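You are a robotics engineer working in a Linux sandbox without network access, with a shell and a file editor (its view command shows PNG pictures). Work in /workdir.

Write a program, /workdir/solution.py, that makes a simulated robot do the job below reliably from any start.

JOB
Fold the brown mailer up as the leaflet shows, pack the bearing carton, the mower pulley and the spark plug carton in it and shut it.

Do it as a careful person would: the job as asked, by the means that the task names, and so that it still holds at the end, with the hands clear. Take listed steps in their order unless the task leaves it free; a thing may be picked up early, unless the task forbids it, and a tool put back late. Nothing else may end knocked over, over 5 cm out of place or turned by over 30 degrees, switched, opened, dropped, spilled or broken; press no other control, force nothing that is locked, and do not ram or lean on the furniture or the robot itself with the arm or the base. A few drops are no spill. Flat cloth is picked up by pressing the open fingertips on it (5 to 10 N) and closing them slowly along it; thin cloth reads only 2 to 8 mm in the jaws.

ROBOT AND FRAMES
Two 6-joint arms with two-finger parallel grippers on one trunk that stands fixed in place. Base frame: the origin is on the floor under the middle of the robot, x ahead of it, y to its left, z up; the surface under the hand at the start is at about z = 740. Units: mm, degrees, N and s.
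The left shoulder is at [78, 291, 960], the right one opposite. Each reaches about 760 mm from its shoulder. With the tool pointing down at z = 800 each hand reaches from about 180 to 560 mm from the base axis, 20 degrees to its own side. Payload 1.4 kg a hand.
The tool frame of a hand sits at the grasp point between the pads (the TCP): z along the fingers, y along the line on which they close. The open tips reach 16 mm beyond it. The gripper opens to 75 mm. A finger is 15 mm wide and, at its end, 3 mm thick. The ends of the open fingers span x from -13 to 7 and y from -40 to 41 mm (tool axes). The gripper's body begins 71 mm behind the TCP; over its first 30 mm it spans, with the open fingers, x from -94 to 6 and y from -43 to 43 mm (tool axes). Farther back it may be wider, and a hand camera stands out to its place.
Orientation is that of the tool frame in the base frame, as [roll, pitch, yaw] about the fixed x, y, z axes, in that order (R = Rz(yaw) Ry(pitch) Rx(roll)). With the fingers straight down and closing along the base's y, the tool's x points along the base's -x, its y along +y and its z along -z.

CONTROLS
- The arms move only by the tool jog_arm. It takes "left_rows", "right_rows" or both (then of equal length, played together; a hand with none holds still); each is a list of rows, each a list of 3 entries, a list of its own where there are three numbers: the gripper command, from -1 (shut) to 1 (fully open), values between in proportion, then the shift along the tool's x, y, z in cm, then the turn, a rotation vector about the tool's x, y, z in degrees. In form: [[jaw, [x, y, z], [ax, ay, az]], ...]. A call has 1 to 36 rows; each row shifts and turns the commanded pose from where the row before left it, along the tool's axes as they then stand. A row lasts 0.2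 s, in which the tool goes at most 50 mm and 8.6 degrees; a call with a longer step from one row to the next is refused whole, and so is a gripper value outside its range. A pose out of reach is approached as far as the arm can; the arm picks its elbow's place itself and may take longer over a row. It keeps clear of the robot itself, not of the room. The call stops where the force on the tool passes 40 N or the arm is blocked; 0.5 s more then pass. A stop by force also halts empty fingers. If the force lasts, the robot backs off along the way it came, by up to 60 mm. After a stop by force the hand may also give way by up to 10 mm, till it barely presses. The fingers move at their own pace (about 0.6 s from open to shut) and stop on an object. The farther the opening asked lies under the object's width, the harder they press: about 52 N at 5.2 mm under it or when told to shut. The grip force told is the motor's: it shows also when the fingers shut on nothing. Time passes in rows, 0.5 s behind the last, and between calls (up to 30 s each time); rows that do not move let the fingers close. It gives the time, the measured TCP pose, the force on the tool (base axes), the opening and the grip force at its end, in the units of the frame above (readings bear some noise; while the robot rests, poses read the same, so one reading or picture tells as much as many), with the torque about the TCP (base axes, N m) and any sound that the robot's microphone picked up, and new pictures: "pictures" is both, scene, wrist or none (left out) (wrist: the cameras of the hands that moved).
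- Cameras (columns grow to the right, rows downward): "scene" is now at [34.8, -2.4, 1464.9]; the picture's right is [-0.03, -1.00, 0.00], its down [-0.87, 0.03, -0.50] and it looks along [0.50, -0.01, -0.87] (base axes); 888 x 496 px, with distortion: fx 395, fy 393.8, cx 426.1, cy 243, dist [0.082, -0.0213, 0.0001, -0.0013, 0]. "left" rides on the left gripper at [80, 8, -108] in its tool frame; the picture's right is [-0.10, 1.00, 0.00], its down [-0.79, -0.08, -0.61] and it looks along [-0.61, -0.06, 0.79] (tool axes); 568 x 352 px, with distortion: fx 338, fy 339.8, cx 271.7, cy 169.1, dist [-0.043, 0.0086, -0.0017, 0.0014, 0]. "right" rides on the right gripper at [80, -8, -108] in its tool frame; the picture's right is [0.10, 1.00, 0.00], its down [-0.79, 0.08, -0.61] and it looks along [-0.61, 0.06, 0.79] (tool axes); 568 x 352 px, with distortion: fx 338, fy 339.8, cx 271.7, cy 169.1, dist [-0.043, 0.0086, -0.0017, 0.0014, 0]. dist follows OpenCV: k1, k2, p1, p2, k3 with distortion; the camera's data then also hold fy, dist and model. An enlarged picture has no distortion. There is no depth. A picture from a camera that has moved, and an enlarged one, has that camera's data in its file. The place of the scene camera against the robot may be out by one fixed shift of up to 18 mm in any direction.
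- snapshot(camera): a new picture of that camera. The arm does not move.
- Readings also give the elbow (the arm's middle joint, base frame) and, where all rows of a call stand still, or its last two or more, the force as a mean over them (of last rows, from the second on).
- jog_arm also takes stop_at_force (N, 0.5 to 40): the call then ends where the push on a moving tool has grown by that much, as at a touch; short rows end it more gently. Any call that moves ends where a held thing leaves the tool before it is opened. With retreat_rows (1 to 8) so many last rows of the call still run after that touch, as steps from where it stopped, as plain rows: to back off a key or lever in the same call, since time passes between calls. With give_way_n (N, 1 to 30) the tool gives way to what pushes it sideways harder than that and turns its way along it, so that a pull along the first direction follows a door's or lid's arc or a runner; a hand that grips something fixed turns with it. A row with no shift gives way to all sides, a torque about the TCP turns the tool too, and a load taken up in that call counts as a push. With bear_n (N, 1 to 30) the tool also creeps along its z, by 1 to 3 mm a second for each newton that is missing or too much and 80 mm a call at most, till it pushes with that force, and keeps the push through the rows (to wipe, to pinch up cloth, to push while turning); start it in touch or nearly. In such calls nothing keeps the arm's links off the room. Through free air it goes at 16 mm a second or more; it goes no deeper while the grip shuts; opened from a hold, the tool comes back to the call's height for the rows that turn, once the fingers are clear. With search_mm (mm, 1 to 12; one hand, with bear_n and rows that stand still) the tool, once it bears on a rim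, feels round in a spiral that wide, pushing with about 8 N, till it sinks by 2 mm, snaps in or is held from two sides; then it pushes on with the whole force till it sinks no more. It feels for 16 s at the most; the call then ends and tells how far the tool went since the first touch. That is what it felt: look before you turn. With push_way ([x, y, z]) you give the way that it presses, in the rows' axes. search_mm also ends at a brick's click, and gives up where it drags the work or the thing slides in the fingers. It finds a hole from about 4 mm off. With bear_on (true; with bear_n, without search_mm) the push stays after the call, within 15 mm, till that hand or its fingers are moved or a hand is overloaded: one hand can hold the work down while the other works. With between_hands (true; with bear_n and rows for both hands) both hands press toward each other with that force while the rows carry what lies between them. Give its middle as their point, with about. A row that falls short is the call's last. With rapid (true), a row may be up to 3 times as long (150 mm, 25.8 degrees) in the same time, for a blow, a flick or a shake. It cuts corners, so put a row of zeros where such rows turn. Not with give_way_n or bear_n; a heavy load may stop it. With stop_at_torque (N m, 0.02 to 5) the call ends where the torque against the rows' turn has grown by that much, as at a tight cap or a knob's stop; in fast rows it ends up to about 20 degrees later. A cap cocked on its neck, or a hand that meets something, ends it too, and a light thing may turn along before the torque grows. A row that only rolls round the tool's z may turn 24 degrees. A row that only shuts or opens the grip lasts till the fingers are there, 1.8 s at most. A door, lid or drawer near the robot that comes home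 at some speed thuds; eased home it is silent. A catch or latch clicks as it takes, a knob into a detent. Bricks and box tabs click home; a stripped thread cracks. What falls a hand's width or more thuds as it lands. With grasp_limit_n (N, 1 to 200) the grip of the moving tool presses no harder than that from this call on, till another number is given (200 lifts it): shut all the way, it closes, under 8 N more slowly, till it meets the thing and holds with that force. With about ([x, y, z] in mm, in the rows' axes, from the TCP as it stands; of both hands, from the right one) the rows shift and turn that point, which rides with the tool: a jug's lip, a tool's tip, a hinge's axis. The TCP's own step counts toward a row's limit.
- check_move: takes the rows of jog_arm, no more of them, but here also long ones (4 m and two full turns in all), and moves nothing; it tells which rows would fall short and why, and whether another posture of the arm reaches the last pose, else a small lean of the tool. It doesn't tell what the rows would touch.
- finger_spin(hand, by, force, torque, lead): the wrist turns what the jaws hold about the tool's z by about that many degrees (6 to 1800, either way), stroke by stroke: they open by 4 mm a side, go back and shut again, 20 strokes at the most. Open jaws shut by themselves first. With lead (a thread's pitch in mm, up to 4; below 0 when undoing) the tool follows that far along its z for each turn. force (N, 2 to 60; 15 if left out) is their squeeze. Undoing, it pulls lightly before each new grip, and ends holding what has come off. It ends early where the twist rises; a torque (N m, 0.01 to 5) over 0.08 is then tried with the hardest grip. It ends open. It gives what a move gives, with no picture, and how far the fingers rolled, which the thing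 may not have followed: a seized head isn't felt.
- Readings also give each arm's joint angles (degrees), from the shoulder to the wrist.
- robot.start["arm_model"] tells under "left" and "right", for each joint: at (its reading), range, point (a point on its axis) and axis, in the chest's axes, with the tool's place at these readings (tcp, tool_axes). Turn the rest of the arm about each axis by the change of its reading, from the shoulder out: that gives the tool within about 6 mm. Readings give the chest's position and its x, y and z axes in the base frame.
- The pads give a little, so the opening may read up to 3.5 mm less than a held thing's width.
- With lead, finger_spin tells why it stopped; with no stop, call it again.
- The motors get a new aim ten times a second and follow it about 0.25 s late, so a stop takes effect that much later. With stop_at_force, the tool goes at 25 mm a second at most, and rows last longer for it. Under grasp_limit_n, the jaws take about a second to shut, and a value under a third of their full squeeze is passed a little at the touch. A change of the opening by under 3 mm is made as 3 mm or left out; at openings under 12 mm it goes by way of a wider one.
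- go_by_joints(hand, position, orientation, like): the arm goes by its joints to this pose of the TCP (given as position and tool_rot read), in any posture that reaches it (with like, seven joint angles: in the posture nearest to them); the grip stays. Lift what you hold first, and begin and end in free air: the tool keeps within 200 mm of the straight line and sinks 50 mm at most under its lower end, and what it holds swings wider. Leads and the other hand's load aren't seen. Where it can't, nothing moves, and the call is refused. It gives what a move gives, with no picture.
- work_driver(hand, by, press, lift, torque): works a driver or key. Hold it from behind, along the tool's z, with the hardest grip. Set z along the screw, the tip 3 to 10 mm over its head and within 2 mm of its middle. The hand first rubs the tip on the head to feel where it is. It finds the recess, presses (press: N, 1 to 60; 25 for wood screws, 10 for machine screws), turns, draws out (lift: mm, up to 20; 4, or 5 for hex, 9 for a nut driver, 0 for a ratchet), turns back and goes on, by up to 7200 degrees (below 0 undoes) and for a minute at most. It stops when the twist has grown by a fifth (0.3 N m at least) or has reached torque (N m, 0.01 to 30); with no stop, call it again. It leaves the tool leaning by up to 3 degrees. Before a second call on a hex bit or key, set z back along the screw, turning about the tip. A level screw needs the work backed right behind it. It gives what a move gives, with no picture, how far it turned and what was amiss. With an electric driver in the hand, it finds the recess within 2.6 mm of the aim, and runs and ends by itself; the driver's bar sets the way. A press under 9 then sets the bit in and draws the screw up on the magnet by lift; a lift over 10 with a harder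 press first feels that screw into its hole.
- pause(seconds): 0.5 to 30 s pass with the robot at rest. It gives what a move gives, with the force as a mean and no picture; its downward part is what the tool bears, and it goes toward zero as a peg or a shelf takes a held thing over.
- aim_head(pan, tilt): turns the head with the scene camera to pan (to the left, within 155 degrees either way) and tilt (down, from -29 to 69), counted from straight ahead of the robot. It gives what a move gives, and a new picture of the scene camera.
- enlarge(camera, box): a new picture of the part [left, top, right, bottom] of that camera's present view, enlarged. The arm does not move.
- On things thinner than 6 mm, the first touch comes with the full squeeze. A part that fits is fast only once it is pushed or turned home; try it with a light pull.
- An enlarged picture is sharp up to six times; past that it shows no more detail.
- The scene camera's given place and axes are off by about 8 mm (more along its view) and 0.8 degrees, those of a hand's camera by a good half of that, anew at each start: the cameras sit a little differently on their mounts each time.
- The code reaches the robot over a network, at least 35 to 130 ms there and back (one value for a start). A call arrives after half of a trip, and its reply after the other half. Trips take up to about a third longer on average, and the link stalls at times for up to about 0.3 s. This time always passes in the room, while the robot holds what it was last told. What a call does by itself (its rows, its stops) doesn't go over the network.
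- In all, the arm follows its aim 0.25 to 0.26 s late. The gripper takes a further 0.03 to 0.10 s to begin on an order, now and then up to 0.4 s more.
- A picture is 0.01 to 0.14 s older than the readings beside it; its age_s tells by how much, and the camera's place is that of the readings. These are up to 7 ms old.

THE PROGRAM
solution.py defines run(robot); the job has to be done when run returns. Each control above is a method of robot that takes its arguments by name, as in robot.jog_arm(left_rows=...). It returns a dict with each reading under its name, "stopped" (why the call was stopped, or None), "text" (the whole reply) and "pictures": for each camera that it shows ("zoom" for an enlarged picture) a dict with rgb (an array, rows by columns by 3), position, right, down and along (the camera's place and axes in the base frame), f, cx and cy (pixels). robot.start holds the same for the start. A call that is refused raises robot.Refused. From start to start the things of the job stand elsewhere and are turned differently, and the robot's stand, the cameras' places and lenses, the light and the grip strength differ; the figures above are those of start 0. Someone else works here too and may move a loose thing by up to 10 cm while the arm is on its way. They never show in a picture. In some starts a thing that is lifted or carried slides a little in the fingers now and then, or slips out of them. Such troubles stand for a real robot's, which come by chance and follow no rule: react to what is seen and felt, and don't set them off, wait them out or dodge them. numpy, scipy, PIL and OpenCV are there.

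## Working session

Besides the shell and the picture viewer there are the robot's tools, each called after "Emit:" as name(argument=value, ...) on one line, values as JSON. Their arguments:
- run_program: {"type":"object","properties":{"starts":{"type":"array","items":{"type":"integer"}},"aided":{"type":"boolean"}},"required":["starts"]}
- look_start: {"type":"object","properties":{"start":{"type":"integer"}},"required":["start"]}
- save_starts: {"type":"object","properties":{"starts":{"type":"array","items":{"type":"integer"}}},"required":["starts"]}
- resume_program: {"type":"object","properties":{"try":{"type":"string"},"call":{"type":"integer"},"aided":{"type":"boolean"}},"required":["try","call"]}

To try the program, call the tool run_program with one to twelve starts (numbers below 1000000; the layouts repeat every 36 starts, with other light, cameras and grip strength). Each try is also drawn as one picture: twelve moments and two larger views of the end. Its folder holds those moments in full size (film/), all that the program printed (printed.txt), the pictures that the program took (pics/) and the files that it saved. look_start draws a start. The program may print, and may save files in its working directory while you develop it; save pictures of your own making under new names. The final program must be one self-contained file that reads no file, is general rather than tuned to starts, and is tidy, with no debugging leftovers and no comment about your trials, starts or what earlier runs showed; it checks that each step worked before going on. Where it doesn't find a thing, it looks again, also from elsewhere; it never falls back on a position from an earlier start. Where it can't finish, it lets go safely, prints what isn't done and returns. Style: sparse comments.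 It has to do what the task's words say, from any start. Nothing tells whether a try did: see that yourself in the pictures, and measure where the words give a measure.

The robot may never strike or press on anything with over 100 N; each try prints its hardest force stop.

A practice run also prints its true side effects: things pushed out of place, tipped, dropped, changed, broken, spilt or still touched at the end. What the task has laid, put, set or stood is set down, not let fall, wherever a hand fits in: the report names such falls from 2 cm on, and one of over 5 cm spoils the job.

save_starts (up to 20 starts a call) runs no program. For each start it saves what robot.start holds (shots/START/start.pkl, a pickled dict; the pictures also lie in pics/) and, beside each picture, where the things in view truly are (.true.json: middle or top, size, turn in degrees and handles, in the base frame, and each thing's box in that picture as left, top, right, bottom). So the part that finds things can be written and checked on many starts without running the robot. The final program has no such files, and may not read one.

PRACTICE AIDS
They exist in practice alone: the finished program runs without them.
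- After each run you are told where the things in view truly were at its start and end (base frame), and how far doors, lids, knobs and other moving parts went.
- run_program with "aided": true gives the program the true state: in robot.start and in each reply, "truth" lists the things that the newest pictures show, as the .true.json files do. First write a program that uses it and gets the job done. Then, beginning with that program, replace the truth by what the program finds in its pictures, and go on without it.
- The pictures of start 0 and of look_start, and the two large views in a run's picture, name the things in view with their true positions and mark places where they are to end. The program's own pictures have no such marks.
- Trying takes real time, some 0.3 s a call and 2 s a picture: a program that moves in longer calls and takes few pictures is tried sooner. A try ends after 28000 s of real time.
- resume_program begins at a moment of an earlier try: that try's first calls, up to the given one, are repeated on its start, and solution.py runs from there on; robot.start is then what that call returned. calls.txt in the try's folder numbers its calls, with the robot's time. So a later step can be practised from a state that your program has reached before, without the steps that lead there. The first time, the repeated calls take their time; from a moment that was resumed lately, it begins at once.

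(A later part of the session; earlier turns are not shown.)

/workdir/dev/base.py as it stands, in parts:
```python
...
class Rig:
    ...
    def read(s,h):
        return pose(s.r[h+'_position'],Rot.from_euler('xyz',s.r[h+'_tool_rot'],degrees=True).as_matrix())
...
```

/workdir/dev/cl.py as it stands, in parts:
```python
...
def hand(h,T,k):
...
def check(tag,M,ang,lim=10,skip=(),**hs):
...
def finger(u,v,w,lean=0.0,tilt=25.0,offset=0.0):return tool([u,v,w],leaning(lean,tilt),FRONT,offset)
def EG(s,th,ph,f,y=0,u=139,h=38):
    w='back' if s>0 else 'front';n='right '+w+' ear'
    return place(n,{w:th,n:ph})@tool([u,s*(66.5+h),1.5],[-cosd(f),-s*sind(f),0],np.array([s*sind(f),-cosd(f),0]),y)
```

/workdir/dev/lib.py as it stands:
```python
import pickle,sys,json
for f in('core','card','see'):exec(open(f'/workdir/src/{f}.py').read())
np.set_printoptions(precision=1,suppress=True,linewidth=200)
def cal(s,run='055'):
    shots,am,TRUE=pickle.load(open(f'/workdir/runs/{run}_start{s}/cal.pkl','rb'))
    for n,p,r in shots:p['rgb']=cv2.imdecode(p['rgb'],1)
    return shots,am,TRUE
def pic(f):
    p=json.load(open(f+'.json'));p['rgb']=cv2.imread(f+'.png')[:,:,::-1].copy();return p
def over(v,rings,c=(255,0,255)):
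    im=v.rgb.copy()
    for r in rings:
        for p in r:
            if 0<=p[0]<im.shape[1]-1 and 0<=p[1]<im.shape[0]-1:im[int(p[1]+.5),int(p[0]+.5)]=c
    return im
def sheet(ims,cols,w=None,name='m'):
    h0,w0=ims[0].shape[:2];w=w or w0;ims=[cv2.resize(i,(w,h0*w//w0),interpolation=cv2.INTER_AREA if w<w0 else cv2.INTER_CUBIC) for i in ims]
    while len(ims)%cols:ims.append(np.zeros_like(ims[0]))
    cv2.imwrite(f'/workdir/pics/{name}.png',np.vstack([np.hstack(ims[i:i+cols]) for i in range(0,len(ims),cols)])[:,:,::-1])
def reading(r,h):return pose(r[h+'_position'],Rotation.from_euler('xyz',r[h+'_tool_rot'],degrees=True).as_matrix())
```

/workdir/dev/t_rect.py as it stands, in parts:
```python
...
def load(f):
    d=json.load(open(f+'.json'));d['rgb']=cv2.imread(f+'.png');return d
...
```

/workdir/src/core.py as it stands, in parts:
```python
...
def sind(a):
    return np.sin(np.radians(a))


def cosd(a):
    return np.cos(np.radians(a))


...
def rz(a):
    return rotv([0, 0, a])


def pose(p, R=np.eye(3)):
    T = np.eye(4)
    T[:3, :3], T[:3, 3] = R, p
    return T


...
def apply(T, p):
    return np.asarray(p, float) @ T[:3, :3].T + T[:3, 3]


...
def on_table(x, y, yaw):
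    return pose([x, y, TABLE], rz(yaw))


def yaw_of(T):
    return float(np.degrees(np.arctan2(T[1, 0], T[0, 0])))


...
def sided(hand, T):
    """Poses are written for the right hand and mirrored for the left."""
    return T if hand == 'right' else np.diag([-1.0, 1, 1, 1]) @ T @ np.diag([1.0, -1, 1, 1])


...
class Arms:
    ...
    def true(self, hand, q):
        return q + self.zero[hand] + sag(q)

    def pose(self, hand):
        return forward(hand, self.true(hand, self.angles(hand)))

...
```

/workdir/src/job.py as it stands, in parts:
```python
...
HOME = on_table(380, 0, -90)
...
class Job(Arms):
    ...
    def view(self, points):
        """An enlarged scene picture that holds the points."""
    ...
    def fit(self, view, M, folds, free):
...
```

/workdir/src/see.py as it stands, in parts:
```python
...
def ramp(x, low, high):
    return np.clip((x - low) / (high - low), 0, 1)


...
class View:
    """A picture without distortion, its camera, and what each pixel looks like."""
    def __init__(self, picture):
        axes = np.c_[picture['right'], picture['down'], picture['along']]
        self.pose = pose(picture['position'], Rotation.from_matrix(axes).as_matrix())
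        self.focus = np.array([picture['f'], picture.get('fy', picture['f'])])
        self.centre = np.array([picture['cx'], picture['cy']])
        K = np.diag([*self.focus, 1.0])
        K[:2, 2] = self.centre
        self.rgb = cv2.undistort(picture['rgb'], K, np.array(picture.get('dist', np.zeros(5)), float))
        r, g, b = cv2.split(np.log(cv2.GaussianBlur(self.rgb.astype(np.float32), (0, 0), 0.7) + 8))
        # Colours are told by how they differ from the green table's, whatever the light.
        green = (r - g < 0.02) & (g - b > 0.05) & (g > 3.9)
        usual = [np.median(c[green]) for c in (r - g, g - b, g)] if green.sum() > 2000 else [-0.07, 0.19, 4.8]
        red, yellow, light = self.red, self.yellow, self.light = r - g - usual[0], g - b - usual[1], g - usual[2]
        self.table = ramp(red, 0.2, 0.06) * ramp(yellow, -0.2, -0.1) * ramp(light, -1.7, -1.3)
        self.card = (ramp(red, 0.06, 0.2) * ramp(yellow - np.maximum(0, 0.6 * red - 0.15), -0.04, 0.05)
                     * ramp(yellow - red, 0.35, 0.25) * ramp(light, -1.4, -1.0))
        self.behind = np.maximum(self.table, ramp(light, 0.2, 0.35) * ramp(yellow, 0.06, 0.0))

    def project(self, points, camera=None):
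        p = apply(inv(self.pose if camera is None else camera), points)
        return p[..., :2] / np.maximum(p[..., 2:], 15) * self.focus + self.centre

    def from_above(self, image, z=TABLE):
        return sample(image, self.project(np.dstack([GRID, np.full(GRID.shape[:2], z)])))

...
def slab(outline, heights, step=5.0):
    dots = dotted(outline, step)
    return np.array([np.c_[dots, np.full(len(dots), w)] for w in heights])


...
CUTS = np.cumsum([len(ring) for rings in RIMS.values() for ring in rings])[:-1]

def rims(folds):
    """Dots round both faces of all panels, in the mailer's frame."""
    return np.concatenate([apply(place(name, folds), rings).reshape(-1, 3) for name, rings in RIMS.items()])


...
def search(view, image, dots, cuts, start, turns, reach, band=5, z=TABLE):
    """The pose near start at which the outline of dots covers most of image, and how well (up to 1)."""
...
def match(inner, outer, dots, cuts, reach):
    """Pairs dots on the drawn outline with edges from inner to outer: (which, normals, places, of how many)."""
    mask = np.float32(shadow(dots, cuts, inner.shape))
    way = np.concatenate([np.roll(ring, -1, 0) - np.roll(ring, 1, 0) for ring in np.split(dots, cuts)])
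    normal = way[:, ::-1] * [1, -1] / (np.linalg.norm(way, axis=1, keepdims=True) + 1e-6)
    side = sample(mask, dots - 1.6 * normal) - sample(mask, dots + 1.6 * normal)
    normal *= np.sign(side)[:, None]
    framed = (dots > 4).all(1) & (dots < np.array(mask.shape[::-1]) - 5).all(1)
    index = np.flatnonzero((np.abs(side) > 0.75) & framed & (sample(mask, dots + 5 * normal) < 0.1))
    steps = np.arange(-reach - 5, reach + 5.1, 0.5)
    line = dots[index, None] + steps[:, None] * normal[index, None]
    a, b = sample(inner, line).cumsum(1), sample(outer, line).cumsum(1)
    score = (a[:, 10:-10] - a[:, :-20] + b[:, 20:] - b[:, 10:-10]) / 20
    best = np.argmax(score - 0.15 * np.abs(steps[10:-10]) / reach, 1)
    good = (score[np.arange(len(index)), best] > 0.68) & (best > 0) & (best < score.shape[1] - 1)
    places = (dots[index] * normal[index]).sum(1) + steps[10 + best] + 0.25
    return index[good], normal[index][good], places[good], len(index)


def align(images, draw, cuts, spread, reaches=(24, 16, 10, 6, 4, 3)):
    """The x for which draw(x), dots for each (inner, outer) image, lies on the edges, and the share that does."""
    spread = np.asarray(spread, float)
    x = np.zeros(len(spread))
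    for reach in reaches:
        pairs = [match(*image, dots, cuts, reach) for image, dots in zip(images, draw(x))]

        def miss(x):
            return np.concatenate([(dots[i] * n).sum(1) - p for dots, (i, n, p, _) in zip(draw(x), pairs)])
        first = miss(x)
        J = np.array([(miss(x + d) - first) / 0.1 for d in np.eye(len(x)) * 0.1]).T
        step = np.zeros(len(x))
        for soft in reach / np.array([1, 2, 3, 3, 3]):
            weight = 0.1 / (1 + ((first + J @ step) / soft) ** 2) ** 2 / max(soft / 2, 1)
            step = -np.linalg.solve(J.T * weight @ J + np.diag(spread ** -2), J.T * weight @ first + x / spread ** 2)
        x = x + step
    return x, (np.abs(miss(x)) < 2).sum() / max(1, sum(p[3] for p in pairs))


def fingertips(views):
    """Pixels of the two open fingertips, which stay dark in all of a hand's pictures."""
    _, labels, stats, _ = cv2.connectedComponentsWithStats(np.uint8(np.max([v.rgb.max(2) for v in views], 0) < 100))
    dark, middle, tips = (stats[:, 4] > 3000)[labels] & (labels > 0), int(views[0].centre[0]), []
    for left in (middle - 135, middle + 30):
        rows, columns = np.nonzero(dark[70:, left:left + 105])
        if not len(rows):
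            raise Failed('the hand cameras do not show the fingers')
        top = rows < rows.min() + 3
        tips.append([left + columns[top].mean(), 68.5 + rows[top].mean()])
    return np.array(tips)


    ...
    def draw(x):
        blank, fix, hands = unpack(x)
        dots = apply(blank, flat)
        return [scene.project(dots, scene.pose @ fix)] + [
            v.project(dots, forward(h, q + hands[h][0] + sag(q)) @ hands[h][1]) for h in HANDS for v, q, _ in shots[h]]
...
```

```bash
cd /workdir
python3 - <<'E'
s=open('/workdir/src/see.py').read()
s=s.replace("""        red, yellow, light = self.red, self.yellow, self.light = r - g - usual[0], g - b - usual[1], g - usual[2]
        self.table = ramp(red, 0.2, 0.06) * ramp(yellow, -0.2, -0.1) * ramp(light, -1.7, -1.3)
""","""        red, yellow, light = self.red, self.yellow, self.light = r - g - usual[0], g - b - usual[1], g - usual[2]
        self.golden = ramp(yellow - red, 0.25, 0.4) * ramp(light, -1.2, -0.8)
        self.blue = ramp(yellow, -0.3, -0.45)
        self.pale = np.maximum(ramp(yellow - 0.3 * red, -0.08, -0.14) * ramp(light, -0.8, -0.4),
                               ramp(light, 0.4, 0.55) * ramp(yellow, 0.0, -0.05))
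        self.table = ramp(red, 0.2, 0.06) * ramp(yellow, -0.2, -0.1) * ramp(light, -1.7, -1.3) * (1 - self.golden)
""")
s=s.replace("""    def project(self, points, camera=None):""","""    def showing(self, name):
        \"\"\"How much each pixel looks like the named thing, and like what lies round it.\"\"\"
        near_blue = cv2.dilate(cv2.blur(self.blue, (3, 3)), np.ones((int(self.focus[0] / 20),) * 2))
        own = {SPARK: self.golden, BEARING: np.maximum(self.blue, self.pale * near_blue),
               PULLEY: self.pale * (1 - near_blue)}[name]
        return own, np.maximum(self.table, self.card) * (1 - own)

    def project(self, points, camera=None):""")
s=s.replace("""def rims(folds):""","""def prism(outline, height):
    rings = slab(outline, np.linspace(0, height, 5), 2.5)
    return rings.reshape(-1, 3), np.arange(1, 5) * rings.shape[1]


def oblong(a, b):
    return [(-a, -b), (a, -b), (a, b), (-a, b)]


SPARK, BEARING, PULLEY = 'spark plug carton', 'bearing carton', 'mower pulley'
SHAPES = {SPARK: prism(oblong(42, 15), 18), BEARING: prism(oblong(27, 27), 16),
          PULLEY: prism([(27 * cosd(a), 27 * sind(a)) for a in range(0, 360, 15)], 16)}
ALIKE = {SPARK: 180, BEARING: 90, PULLEY: 10}


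def rims(folds):""")
s=s.replace("""def fingertips(views):""","""def spot(view, name, near=None, reach=130):
    \"\"\"The likeliest pose of a thing, anywhere or near a pose, and how well it fits.\"\"\"
    own, around = view.showing(name)
    start, reach = (on_table(450, 0, 0), [300, 640]) if near is None else (near, reach)
    return search(view, own - around, *SHAPES[name], start, range(0, ALIKE[name], 10), reach, 3)


def trace(view, name, T):
    \"\"\"A thing's pose, made to fit its edges, and the share of them that do.\"\"\"
    dots, cuts = SHAPES[name]

    def moved(x):
        return T @ pose([*x[:2], 0], rz(x[2]))
    x, share = align([view.showing(name)], lambda x: [view.project(apply(moved(x), dots))], cuts,
                     [10, 10, 10], np.array([8, 6, 4, 3]) * max(1, view.focus[0] / 900))
    return moved(x), share


def fingertips(views):""")
open('/workdir/src/see.py','w').write(s)
E
cat > dev/i2.py <<'E'
exec(open('/workdir/dev/lib.py').read())
import glob,time
ims=[]
def test(tag,v,T):
    o=tag
    for n in SHAPES:
        t0=time.time();P,sc=spot(v,n);Q,sh=trace(v,n,P);t=T.get(n)
        if not t:o+=' | %s none %.2f'%(n[:2],sc);continue
        A=ALIKE[n];o+=' | %s %.2f %.2f d(%.0f,%.0f) a%.0f'%(n[:2],sc,sh,*(Q[:2,3]-t['centre'][:2]),0 if n==PULLEY else (yaw_of(Q)-t['yaw']+A/2)%A-A/2)
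    print(o,'%.2fs'%(time.time()-t0))
for s in (1,3,6,8,12,13):
    f=sorted(glob.glob(f'/workdir/runs/056_start{s}/pics/*zoom.png'))[-1][:-4]
    LOG,ST=pickle.load(open(f'/workdir/runs/056_start{s}/log.pkl','rb'));st=pickle.loads(list(ST.values())[-1])
    v=View(pic(f));v.pose=v.pose@st['fix'];test('z%d'%s,v,LOG[-1]['truth'])
    ims.append(np.uint8(255*np.dstack([v.from_above(m)[::-1,::-1] for m in(np.maximum(v.card,v.pale),np.maximum(v.table*.5,v.pale),np.maximum(v.blue,v.pale))]).clip(0,1)))
sheet(ims,3)
for s in range(20):
    f=glob.glob(f'/workdir/shots/{s}/pics/*scene.png')[0][:-4];T=json.load(open(f+'.true.json'))
    T=T if isinstance(T,list) else T[[k for k in T if isinstance(T[k],list)][0]]
    test('s%d'%s,View(pic(f)),{t['name']:t for t in T})
E
python3 dev/i2.py
```

```text
z1 | sp 0.87 0.99 d(-4,-4) a1 | be 0.76 0.98 d(-7,-5) a1 | mo 0.80 1.00 d(-0,-1) a0 0.02s
z3 | sp 0.81 0.96 d(-10,4) a1 | be 0.80 0.95 d(-10,3) a-1 | mo 0.80 1.00 d(-7,3) a0 0.02s
z6 | sp 0.86 0.99 d(-4,-5) a-1 | be 0.83 0.93 d(-1,-6) a-3 | mo 0.61 0.63 d(-10,1) a0 0.02s
z8 | sp 0.76 0.99 d(3,-8) a0 | be 0.83 0.98 d(3,-6) a2 | mo 0.82 1.00 d(-4,-1) a0 0.02s
z12 | sp 0.87 0.98 d(-2,10) a2 | be 0.81 1.00 d(-3,6) a0 | mo 0.83 0.99 d(7,8) a0 0.02s
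z13 | sp 0.85 0.98 d(7,-8) a-1 | be 0.79 0.88 d(7,-6) a1 | mo 0.82 1.00 d(-3,-3) a0 0.02s
s0 | sp 0.28 0.00 d(-98,-31) a6 | be 0.54 0.60 d(-2,21) a-5 | mo 0.74 0.74 d(-0,12) a0 0.02s
s1 | sp 0.84 1.00 d(-9,2) a1 | be 0.76 0.76 d(-11,5) a-2 | mo 0.83 1.00 d(-8,-2) a0 0.02s
s2 | sp 0.82 1.00 d(-5,-3) a-0 | be 0.71 0.72 d(-6,1) a1 | mo 0.80 1.00 d(8,-2) a0 0.02s
s3 | sp 0.27 0.00 d(-93,-25) a53 | be 0.25 0.00 d(-230,29) a16 | mo 0.80 1.00 d(7,-11) a0 0.02s
s4 | sp 0.65 0.81 d(-1,6) a-0 | be 0.75 0.78 d(-6,7) a-0 | mo 0.84 1.00 d(-4,8) a0 0.02s
s5 | sp 0.84 0.64 d(8,-14) a1 | be 0.73 0.76 d(7,-15) a1 | mo 0.81 1.00 d(13,-31) a0 0.02s
s6 | sp 0.30 0.00 d(-18,-133) a27 | be 0.71 0.72 d(-1,20) a-1 | mo 0.41 0.44 d(-4,20) a0 0.02s
s7 | sp 0.24 0.06 d(-30,-3) a-11 | be 0.75 0.70 d(15,2) a2 | mo 0.82 1.00 d(21,-7) a0 0.02s
s8 | sp 0.31 0.37 d(-4,3) a-1 | be 0.79 0.99 d(-0,5) a-0 | mo 0.82 1.00 d(2,13) a0 0.02s
s9 | sp 0.71 0.78 d(0,-4) a0 | be 0.29 0.00 d(-121,84) a32 | mo 0.62 0.64 d(-4,-3) a0 0.02s
s10 | sp 0.44 0.41 d(8,0) a1 | be 0.59 0.58 d(7,-0) a-3 | mo 0.74 0.90 d(-3,-11) a0 0.02s
s11 | sp 0.28 0.00 d(-244,-530) a-1 | be 0.70 0.74 d(-19,-12) a-1 | mo 0.50 0.70 d(-17,-1) a0 0.02s
s12 | sp 0.29 0.00 d(-257,-90) a-78 | be 0.79 1.00 d(-5,-2) a-1 | mo 0.81 1.00 d(-0,-5) a0 0.02s
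s13 | sp 0.27 0.00 d(-14,-364) a-3 | be 0.76 0.79 d(-6,19) a1 | mo 0.82 1.00 d(-11,18) a0 0.02s
s14 | sp 0.70 0.99 d(-6,18) a3 | be 0.29 0.00 d(-14,-635) a-35 | mo 0.84 1.00 d(-9,21) a0 0.02s
s15 | sp 0.81 0.99 d(-12,19) a0 | be 0.71 0.77 d(-13,19) a1 | mo 0.80 1.00 d(-12,32) a0 0.02s
s16 | sp 0.83 1.00 d(-15,4) a-1 | be 0.81 0.92 d(-18,3) a-3 | mo 0.82 1.00 d(-13,-0) a0 0.02s
s17 | sp 0.26 0.00 d(-18,-390) a35 | be 0.82 0.99 d(0,17) a-2 | mo 0.83 1.00 d(-5,13) a0 0.02s
s18 | sp 0.81 0.99 d(10,12) a-1 | be 0.79 0.73 d(2,6) a-2 | mo 0.61 0.81 d(-6,23) a0 0.02s
s19 | sp 0.74 0.97 d(-12,10) a-0 | be 0.21 0.00 d(-277,64) a-13 | mo 0.56 0.79 d(-23,22) a0 0.02s
```

View /workdir/pics/m.png

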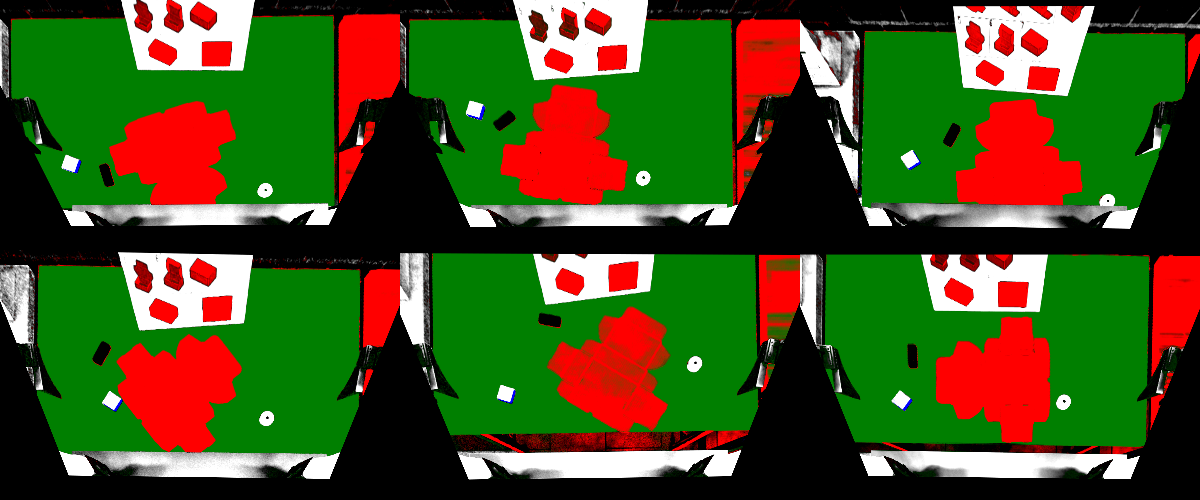

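```bash
cd /workdir; cat > dev/k1.py <<'E'
exec(open('/workdir/dev/cl.py').read())
OUT=np.array([1.,0,0])
def A(s,th,ph,**k):
    w='back' if s>0 else 'front';d={w:th,'right %s ear'%w:ph,'left %s ear'%w:ph}
    if s<0:d.update({'back':90,'right back ear':90,'left back ear':90})
    return d
def low(T,k):
    P=np.vstack(list(hand('right',T,k).values()));return P
for s,cxs,fs in((1,(305,400),(15,26,32)),(-1,(420,450),(20,30,40))):
  for cx in cxs:
    M=on_table(cx,0,-90)
    for f in fs:
        check('s%d cx%d f%d scoop'%(s,cx,f),M,A(s,0,40),skip=('ear',),right=(EG(s,0,40,f,-37.5),75))
        check('           pinch',M,A(s,0,40),skip=('ear',),right=(EG(s,0,40,f),3))
print()
for s,cxs,fs in((1,(400,),(26,32)),(-1,(355,390,420),(30,40))):
  for cx in cxs:
    M=on_table(cx,0,-90)
    for f in fs:
      for th,ph in((45,40),(70,22),(90,2),(110,-5),(125,-10),(138,-12),(148,-20)):
        check('s%d cx%d f%d %d,%d'%(s,cx,f,th,ph),M,A(s,th,ph),skip=('ear',),right=(EG(s,th,ph,f),3))
E
python3 dev/k1.py
```

```text
s1 cx305 f15 scoop R m26(q4) 
           pinch R m26(q4) 
s1 cx305 f26 scoop R m-1(q4) 
           pinch R m-1(q4) 
s1 cx305 f32 scoop R m-25(q4) 
           pinch R m-24(q4) body/table 2
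s1 cx400 f15 scoop R m-11(q3) 
           pinch R m-11(q3) 
s1 cx400 f26 scoop R m-20(q4) 
           pinch R m-19(q4) 
s1 cx400 f32 scoop R m-26(q4) 
           pinch R m-26(q4) body/table 2
s-1 cx420 f20 scoop R m18(q3) cam/CHEST 17
           pinch R m18(q3) cam/CHEST 17
s-1 cx420 f30 scoop R m8(q3) cam/CHEST 1
           pinch R m9(q3) cam/CHEST 1, wrist/CHEST 21
s-1 cx420 f40 scoop R m1(q3) cam/CHEST 0, wrist/CHEST 3
           pinch R m-6(q4) cam/CHEST 0, wrist/CHEST 0
s-1 cx450 f20 scoop R m25(q3) 
           pinch R m25(q3) 
s-1 cx450 f30 scoop R m15(q3) 
           pinch R m16(q3) 
s-1 cx450 f40 scoop R m8(q3) cam/CHEST 19, wrist/CHEST 19
           pinch R m4(q4) cam/CHEST 19, wrist/CHEST 4

s1 cx400 f26 45,40 R m39(q5) 
s1 cx400 f26 70,22 R m26(q5) 
s1 cx400 f26 90,2 R m17(q5) cam/table 3
s1 cx400 f26 110,-5 R m18(q5) cam/table 7
s1 cx400 f26 125,-10 R m9(q6) 
s1 cx400 f26 138,-12 R m5(q6) 
s1 cx400 f26 148,-20 R m-7(q6) 
s1 cx400 f32 45,40 R m41(q5) 
s1 cx400 f32 70,22 R m31(q5) f-/rw 7, body/rw 7
s1 cx400 f32 90,2 R m24(q5) f+/rw 3, f-/rw 2, body/rw 4
s1 cx400 f32 110,-5 R m23(q6) f+/rw 3, f-/rw 5, body/rw 5
s1 cx400 f32 125,-10 R m15(q6) f+/rw 4, f-/rw 9, body/rw 4
s1 cx400 f32 138,-12 R m11(q6) f+/rw 3, body/rw 4
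s1 cx400 f32 148,-20 R m0(q6) f+/rw 6, body/rw 6
s-1 cx355 f30 45,40 R m34(q3) 
s-1 cx355 f30 70,22 R m28(q5) body/table 4
s-1 cx355 f30 90,2 R m22(q5) f+/table 2, f-/table 2, body/table -2
s-1 cx355 f30 110,-5 R m23(q5) f+/table 2, f-/table 7, body/table -12
s-1 cx355 f30 125,-10 R m11(q6) body/table -11
s-1 cx355 f30 138,-12 R m6(q6) body/table -9
s-1 cx355 f30 148,-20 R m-10(q6) body/table 9
s-1 cx355 f40 45,40 R m25(q3) cam/CHEST 16
s-1 cx355 f40 70,22 R m34(q3) 
s-1 cx355 f40 90,2 R m29(q3) 
s-1 cx355 f40 110,-5 R m19(q6) body/table 8
s-1 cx355 f40 125,-10 R m10(q6) body/table 7
s-1 cx355 f40 138,-12 R m7(q6) body/table 6, cam/rw 9
s-1 cx355 f40 148,-20 R m-6(q6) cam/rw 3
s-1 cx390 f30 45,40 R m39(q5) 
s-1 cx390 f30 70,22 R m28(q5) body/table 4
s-1 cx390 f30 90,2 R m22(q5) f+/table 2, f-/table 2, body/table -2
s-1 cx390 f30 110,-5 R m22(q6) f+/table 2, f-/table 7, body/table -12
s-1 cx390 f30 125,-10 R m10(q6) body/table -11
s-1 cx390 f30 138,-12 R m6(q6) body/table -9
s-1 cx390 f30 148,-20 R m-10(q6) body/table 9
s-1 cx390 f40 45,40 R m33(q3) 
s-1 cx390 f40 70,22 R m36(q5) 
s-1 cx390 f40 90,2 R m30(q6) 
s-1 cx390 f40 110,-5 R m18(q6) body/table 8
s-1 cx390 f40 125,-10 R m10(q6) body/table 7
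s-1 cx390 f40 138,-12 R m7(q6) body/table 6, cam/rw 9
s-1 cx390 f40 148,-20 R m-6(q6) cam/rw 3
s-1 cx420 f30 45,40 R m39(q5) 
s-1 cx420 f30 70,22 R m28(q5) body/table 4
s-1 cx420 f30 90,2 R m21(q5) f+/table 2, f-/table 2, body/table -2
s-1 cx420 f30 110,-5 R m21(q6) f+/table 2, f-/table 7, body/table -12
s-1 cx420 f30 125,-10 R m10(q6) body/table -11
s-1 cx420 f30 138,-12 R m5(q6) body/table -9
s-1 cx420 f30 148,-20 R m-10(q6) body/table 9
s-1 cx420 f40 45,40 R m41(q3) 
s-1 cx420 f40 70,22 R m36(q5) 
s-1 cx420 f40 90,2 R m30(q6) 
s-1 cx420 f40 110,-5 R m18(q6) body/table 8
s-1 cx420 f40 125,-10 R m10(q6) body/table 7
s-1 cx420 f40 138,-12 R m6(q6) body/table 6, cam/rw 9
s-1 cx420 f40 148,-20 R m-6(q6) cam/rw 3
```

```bash
cd /workdir; cat > dev/k2.py <<'E'
exec(open('/workdir/dev/cl.py').read())
def A(s,th,ph,**k):
    w='back' if s>0 else 'front';d={w:th,'right %s ear'%w:ph}
    if s<0:d.update({'back':90,'right back ear':90,'left back ear':90})
    return d
H=sided('left',finger(200,0,3,30,15))
for s,cxs,fs,h in((1,(400,450),(30,40,50),42),(-1,(400,),(55,70,90,105),42)):
  for cx in cxs:
    M=on_table(cx,0,-90)
    for f in fs:
      for ph in(0,45,120,140,150,158):
        if s>0 and f>30 and ph==0 or cx==450 and ph<130:continue
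        check('s%d cx%d f%d %d'%(s,cx,f,ph),M,A(s,91,ph),skip=('ear',),right=(EG(s,91,ph,f,0,148,h),3),left=(H,0))
E
python3 dev/k2.py | sed 's/| L m[0-9]*(q.) f+\/table 3, f-\/table [0-9]*//'
```

```text
s1 cx400 f30 0 R m21(q5)  | L m48(q3) f+/table 0, f-/table 2 | arms 352
s1 cx400 f30 45 R m25(q3)  | L m48(q3) f+/table 0, f-/table 2 | arms 330
s1 cx400 f30 120 R m22(q5)  | L m48(q3) f+/table 0, f-/table 2 | arms 193
s1 cx400 f30 140 R m6(q6) body/lid 8 | L m48(q3) f+/table 0, f-/table 2 | arms 142
s1 cx400 f30 150 R m-10(q6) body/lid -1 | L m48(q3) f+/table 0, f-/table 2 | arms 116
s1 cx400 f30 158 R m-29(q4) f+/lid 6, body/lid -1, wrist/lid 3, wrist/tuck -1 | L m48(q3) f+/table 0, f-/table 2 | arms 99
s1 cx400 f40 45 R m32(q3) body/rw 9 | L m48(q3) f+/table 0, f-/table 2 | arms 317
s1 cx400 f40 120 R m33(q5)  | L m48(q3) f+/table 0, f-/table 2 | arms 200
s1 cx400 f40 140 R m15(q6) body/lid -0 | L m48(q3) f+/table 0, f-/table 2 | arms 145
s1 cx400 f40 150 R m1(q6) body/lid -1, body/tuck 5 | L m48(q3) f+/table 0, f-/table 2 | arms 118
s1 cx400 f40 158 R m-9(q6) f+/lid 1, body/lid -1, body/tuck 4, wrist/lid 9, wrist/tuck -1 | L m48(q3) f+/table 0, f-/table 2 | arms 105
s1 cx400 f50 45 R m42(q3) f-/rw 9, body/rw -0 | L m48(q3) f+/table 0, f-/table 2 | arms 302
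s1 cx400 f50 120 R m43(q5) body/lid 1 | L m48(q3) f+/table 0, f-/table 2 | arms 209
s1 cx400 f50 140 R m21(q6) f+/lid 6, body/lid -1, body/tuck 2 | L m48(q3) f+/table 0, f-/table 2 | arms 145
s1 cx400 f50 150 R m9(q6) f+/lid 1, body/lid -1, body/tuck 2 | L m48(q3) f+/table 0, f-/table 2 | arms 118
s1 cx400 f50 158 R m-1(q6) f+/back 9, f+/lid -1, f-/lid 10, body/lid -1, body/tuck 2, motor/lid 3, motor/tuck 9, wrist/lid -0, wrist/tuck -1 | L m48(q3) f+/table 0, f-/table 2 | arms 106
s1 cx450 f30 140 R m15(q6) body/lid 8 | L m52(q5) f+/table 0, f-/table 2 | arms 142
s1 cx450 f30 150 R m-9(q4) body/lid -1 | L m52(q5) f+/table 0, f-/table 2 | arms 116
s1 cx450 f30 158 R m-24(q4) f+/lid 6, body/lid -1 | L m52(q5) f+/table 0, f-/table 2 | arms 99
s1 cx450 f40 140 R m22(q6) body/lid -0 | L m52(q5) f+/table 0, f-/table 2 | arms 145
s1 cx450 f40 150 R m7(q6) body/lid -1, body/tuck 5 | L m52(q5) f+/table 0, f-/table 2 | arms 118
s1 cx450 f40 158 R m-16(q4) f+/lid 1, body/lid -1, body/tuck 4, wrist/tuck -1 | L m52(q5) f+/table 0, f-/table 2 | arms 105
s1 cx450 f50 140 R m27(q6) f+/lid 6, body/lid -1, body/tuck 2 | L m52(q5) f+/table 0, f-/table 2 | arms 145
s1 cx450 f50 150 R m14(q6) f+/lid 1, body/lid -1, body/tuck 2 | L m52(q5) f+/table 0, f-/table 2 | arms 118
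s1 cx450 f50 158 R m-2(q4) f+/back 9, f+/lid -1, f-/lid 10, body/lid -1, body/tuck 2, motor/lid 3, motor/tuck 9, wrist/lid -0, wrist/tuck -1 | L m52(q5) f+/table 0, f-/table 2 | arms 106
s-1 cx400 f55 0 R m22(q6)  | L m48(q3) f+/table 0, f-/table 2 | arms 348
s-1 cx400 f55 45 R m20(q4)  | L m48(q3) f+/table 0, f-/table 2 | arms 330
s-1 cx400 f55 120 R m-27(q4) f+/back -0, f+/lid 1, f-/back -1, f-/lid -1, body/back -1, body/lid -1, motor/lid -1, wrist/lid -1, wrist/tuck -1, arm/lid -0, arm/tuck -1 | L m48(q3) f+/table 0, f-/table 2 | arms 187
s-1 cx400 f55 140 R m-27(q4) body/back -1, body/lid -1, motor/lid -1, wrist/lid -1, wrist/tuck -0, arm/lid 7, arm/tuck -1 | L m48(q3) f+/table 0, f-/table 2 | arms 139
s-1 cx400 f55 150 R m-26(q4) body/back 2, body/lid -1, motor/lid 6, wrist/lid -1, wrist/tuck -1, wrist/lw 5 | L m48(q3) f+/table 0, f-/table 2 | arms 122
s-1 cx400 f55 158 R m-26(q4) f+/front 9, wrist/lid 1, wrist/tuck 1 | L m48(q3) f+/table 0, f-/table 2 | arms 111
s-1 cx400 f70 0 R m14(q6)  | L m48(q3) f+/table 0, f-/table 2 | arms 313
s-1 cx400 f70 45 R m32(q4)  | L m48(q3) f+/table 0, f-/table 2 | arms 313
s-1 cx400 f70 120 R m-1(q4) f+/lid -1, f-/lid -1, body/lid -1, motor/lid -1, motor/tuck -0, wrist/lid 0, wrist/tuck -1, arm/tuck -1 | L m48(q3) f+/table 0, f-/table 2 | arms 191
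s-1 cx400 f70 140 R m1(q4) body/lid -1, motor/lid 3, motor/tuck 4, wrist/lid 0, wrist/tuck -1 | L m48(q3) f+/table 0, f-/table 2 | arms 150
s-1 cx400 f70 150 R m4(q4) body/lid 4, wrist/lid 8, wrist/tuck -1 | L m48(q3) f+/table 0, f-/table 2 | arms 136
s-1 cx400 f70 158 R m7(q4) f+/front 7, wrist/tuck 9 | L m48(q3) f+/table 0, f-/table 2 | arms 132
s-1 cx400 f90 0 R m3(q6)  | L m48(q3) f+/table 0, f-/table 2 | arms 262
s-1 cx400 f90 45 R m43(q4)  | L m48(q3) f+/table 0, f-/table 2 | arms 282
s-1 cx400 f90 120 R m34(q4) f-/lid 7, body/lid -1, wrist/tuck 4 | L m48(q3) f+/table 0, f-/table 2 | arms 205
s-1 cx400 f90 140 R m35(q4) body/lid 5 | L m48(q3) f+/table 0, f-/table 2 | arms 174
s-1 cx400 f90 150 R m35(q4) f+/front 9 | L m48(q3) f+/table 0, f-/table 2 | arms 167
s-1 cx400 f90 158 R m36(q4) f+/front 4 | L m48(q3) f+/table 0, f-/table 2 | arms 166
s-1 cx400 f105 0 R m-6(q6)  | L m48(q3) f+/table 0, f-/table 2 | arms 228
s-1 cx400 f105 45 R m41(q6)  | L m48(q3) f+/table 0, f-/table 2 | arms 264
s-1 cx400 f105 120 R m58(q4) body/lid 8 | L m48(q3) f+/table 0, f-/table 2 | arms 219
s-1 cx400 f105 140 R m58(q4)  | L m48(q3) f+/table 0, f-/table 2 | arms 197
s-1 cx400 f105 150 R m57(q4) f+/front 5 | L m48(q3) f+/table 0, f-/table 2 | arms 194
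s-1 cx400 f105 158 R m56(q4) f+/front 1 | L m48(q3) f+/table 0, f-/table 2 | arms 195
```

```bash
cd /workdir; python3 - <<'E'
s=open('/workdir/src/see.py').read()
s=s.replace("""    return index[good], normal[index][good], places[good], len(index)""","""    in_sight = (a + b)[:, -1] > 0.6 * len(steps)
    return index[good], normal[index][good], places[good], (good | in_sight).sum()""")
s=s.replace("(which, normals, places, of how many)","(which, normals, places, dots in sight)")
s=s.replace("return x, (np.abs(miss(x)) < 2).sum() / max(1, sum(p[3] for p in pairs))","return x, (np.abs(miss(x)) < 2).sum() / max(len(draw(x)[0]) / 20, sum(p[3] for p in pairs))")
open('/workdir/src/see.py','w').write(s)
E
cat > dev/i3.py <<'E'
exec(open('/workdir/dev/lib.py').read());exec(open('/workdir/src/job.py').read())
import glob
ims=[]
for s in (1,3,6,8,12,13):
    w=View(pic(f'/workdir/runs/056_start{s}/pics/002_scene'));v=View(pic(f'/workdir/runs/056_start{s}/pics/003_zoom'))
    M,sc=search(w,w.card-w.behind,rims({}),CUTS,HOME,range(0,360,5),320)
    M,_,sh=Job.fit(None,v,M,{},{});print(s,'%.2f %.2f'%(sc,sh),len(rims({})))
    if s in(1,3):ims.append(over(v,[v.project(apply(M,rims({})))]))
sheet(ims,2)
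E
python3 dev/i3.py
```

```text
1 0.81 0.75 2758
3 0.87 0.61 2758
6 0.86 0.83 2758
8 0.90 0.74 2758
12 0.84 0.90 2758
13 0.92 0.99 2758
```

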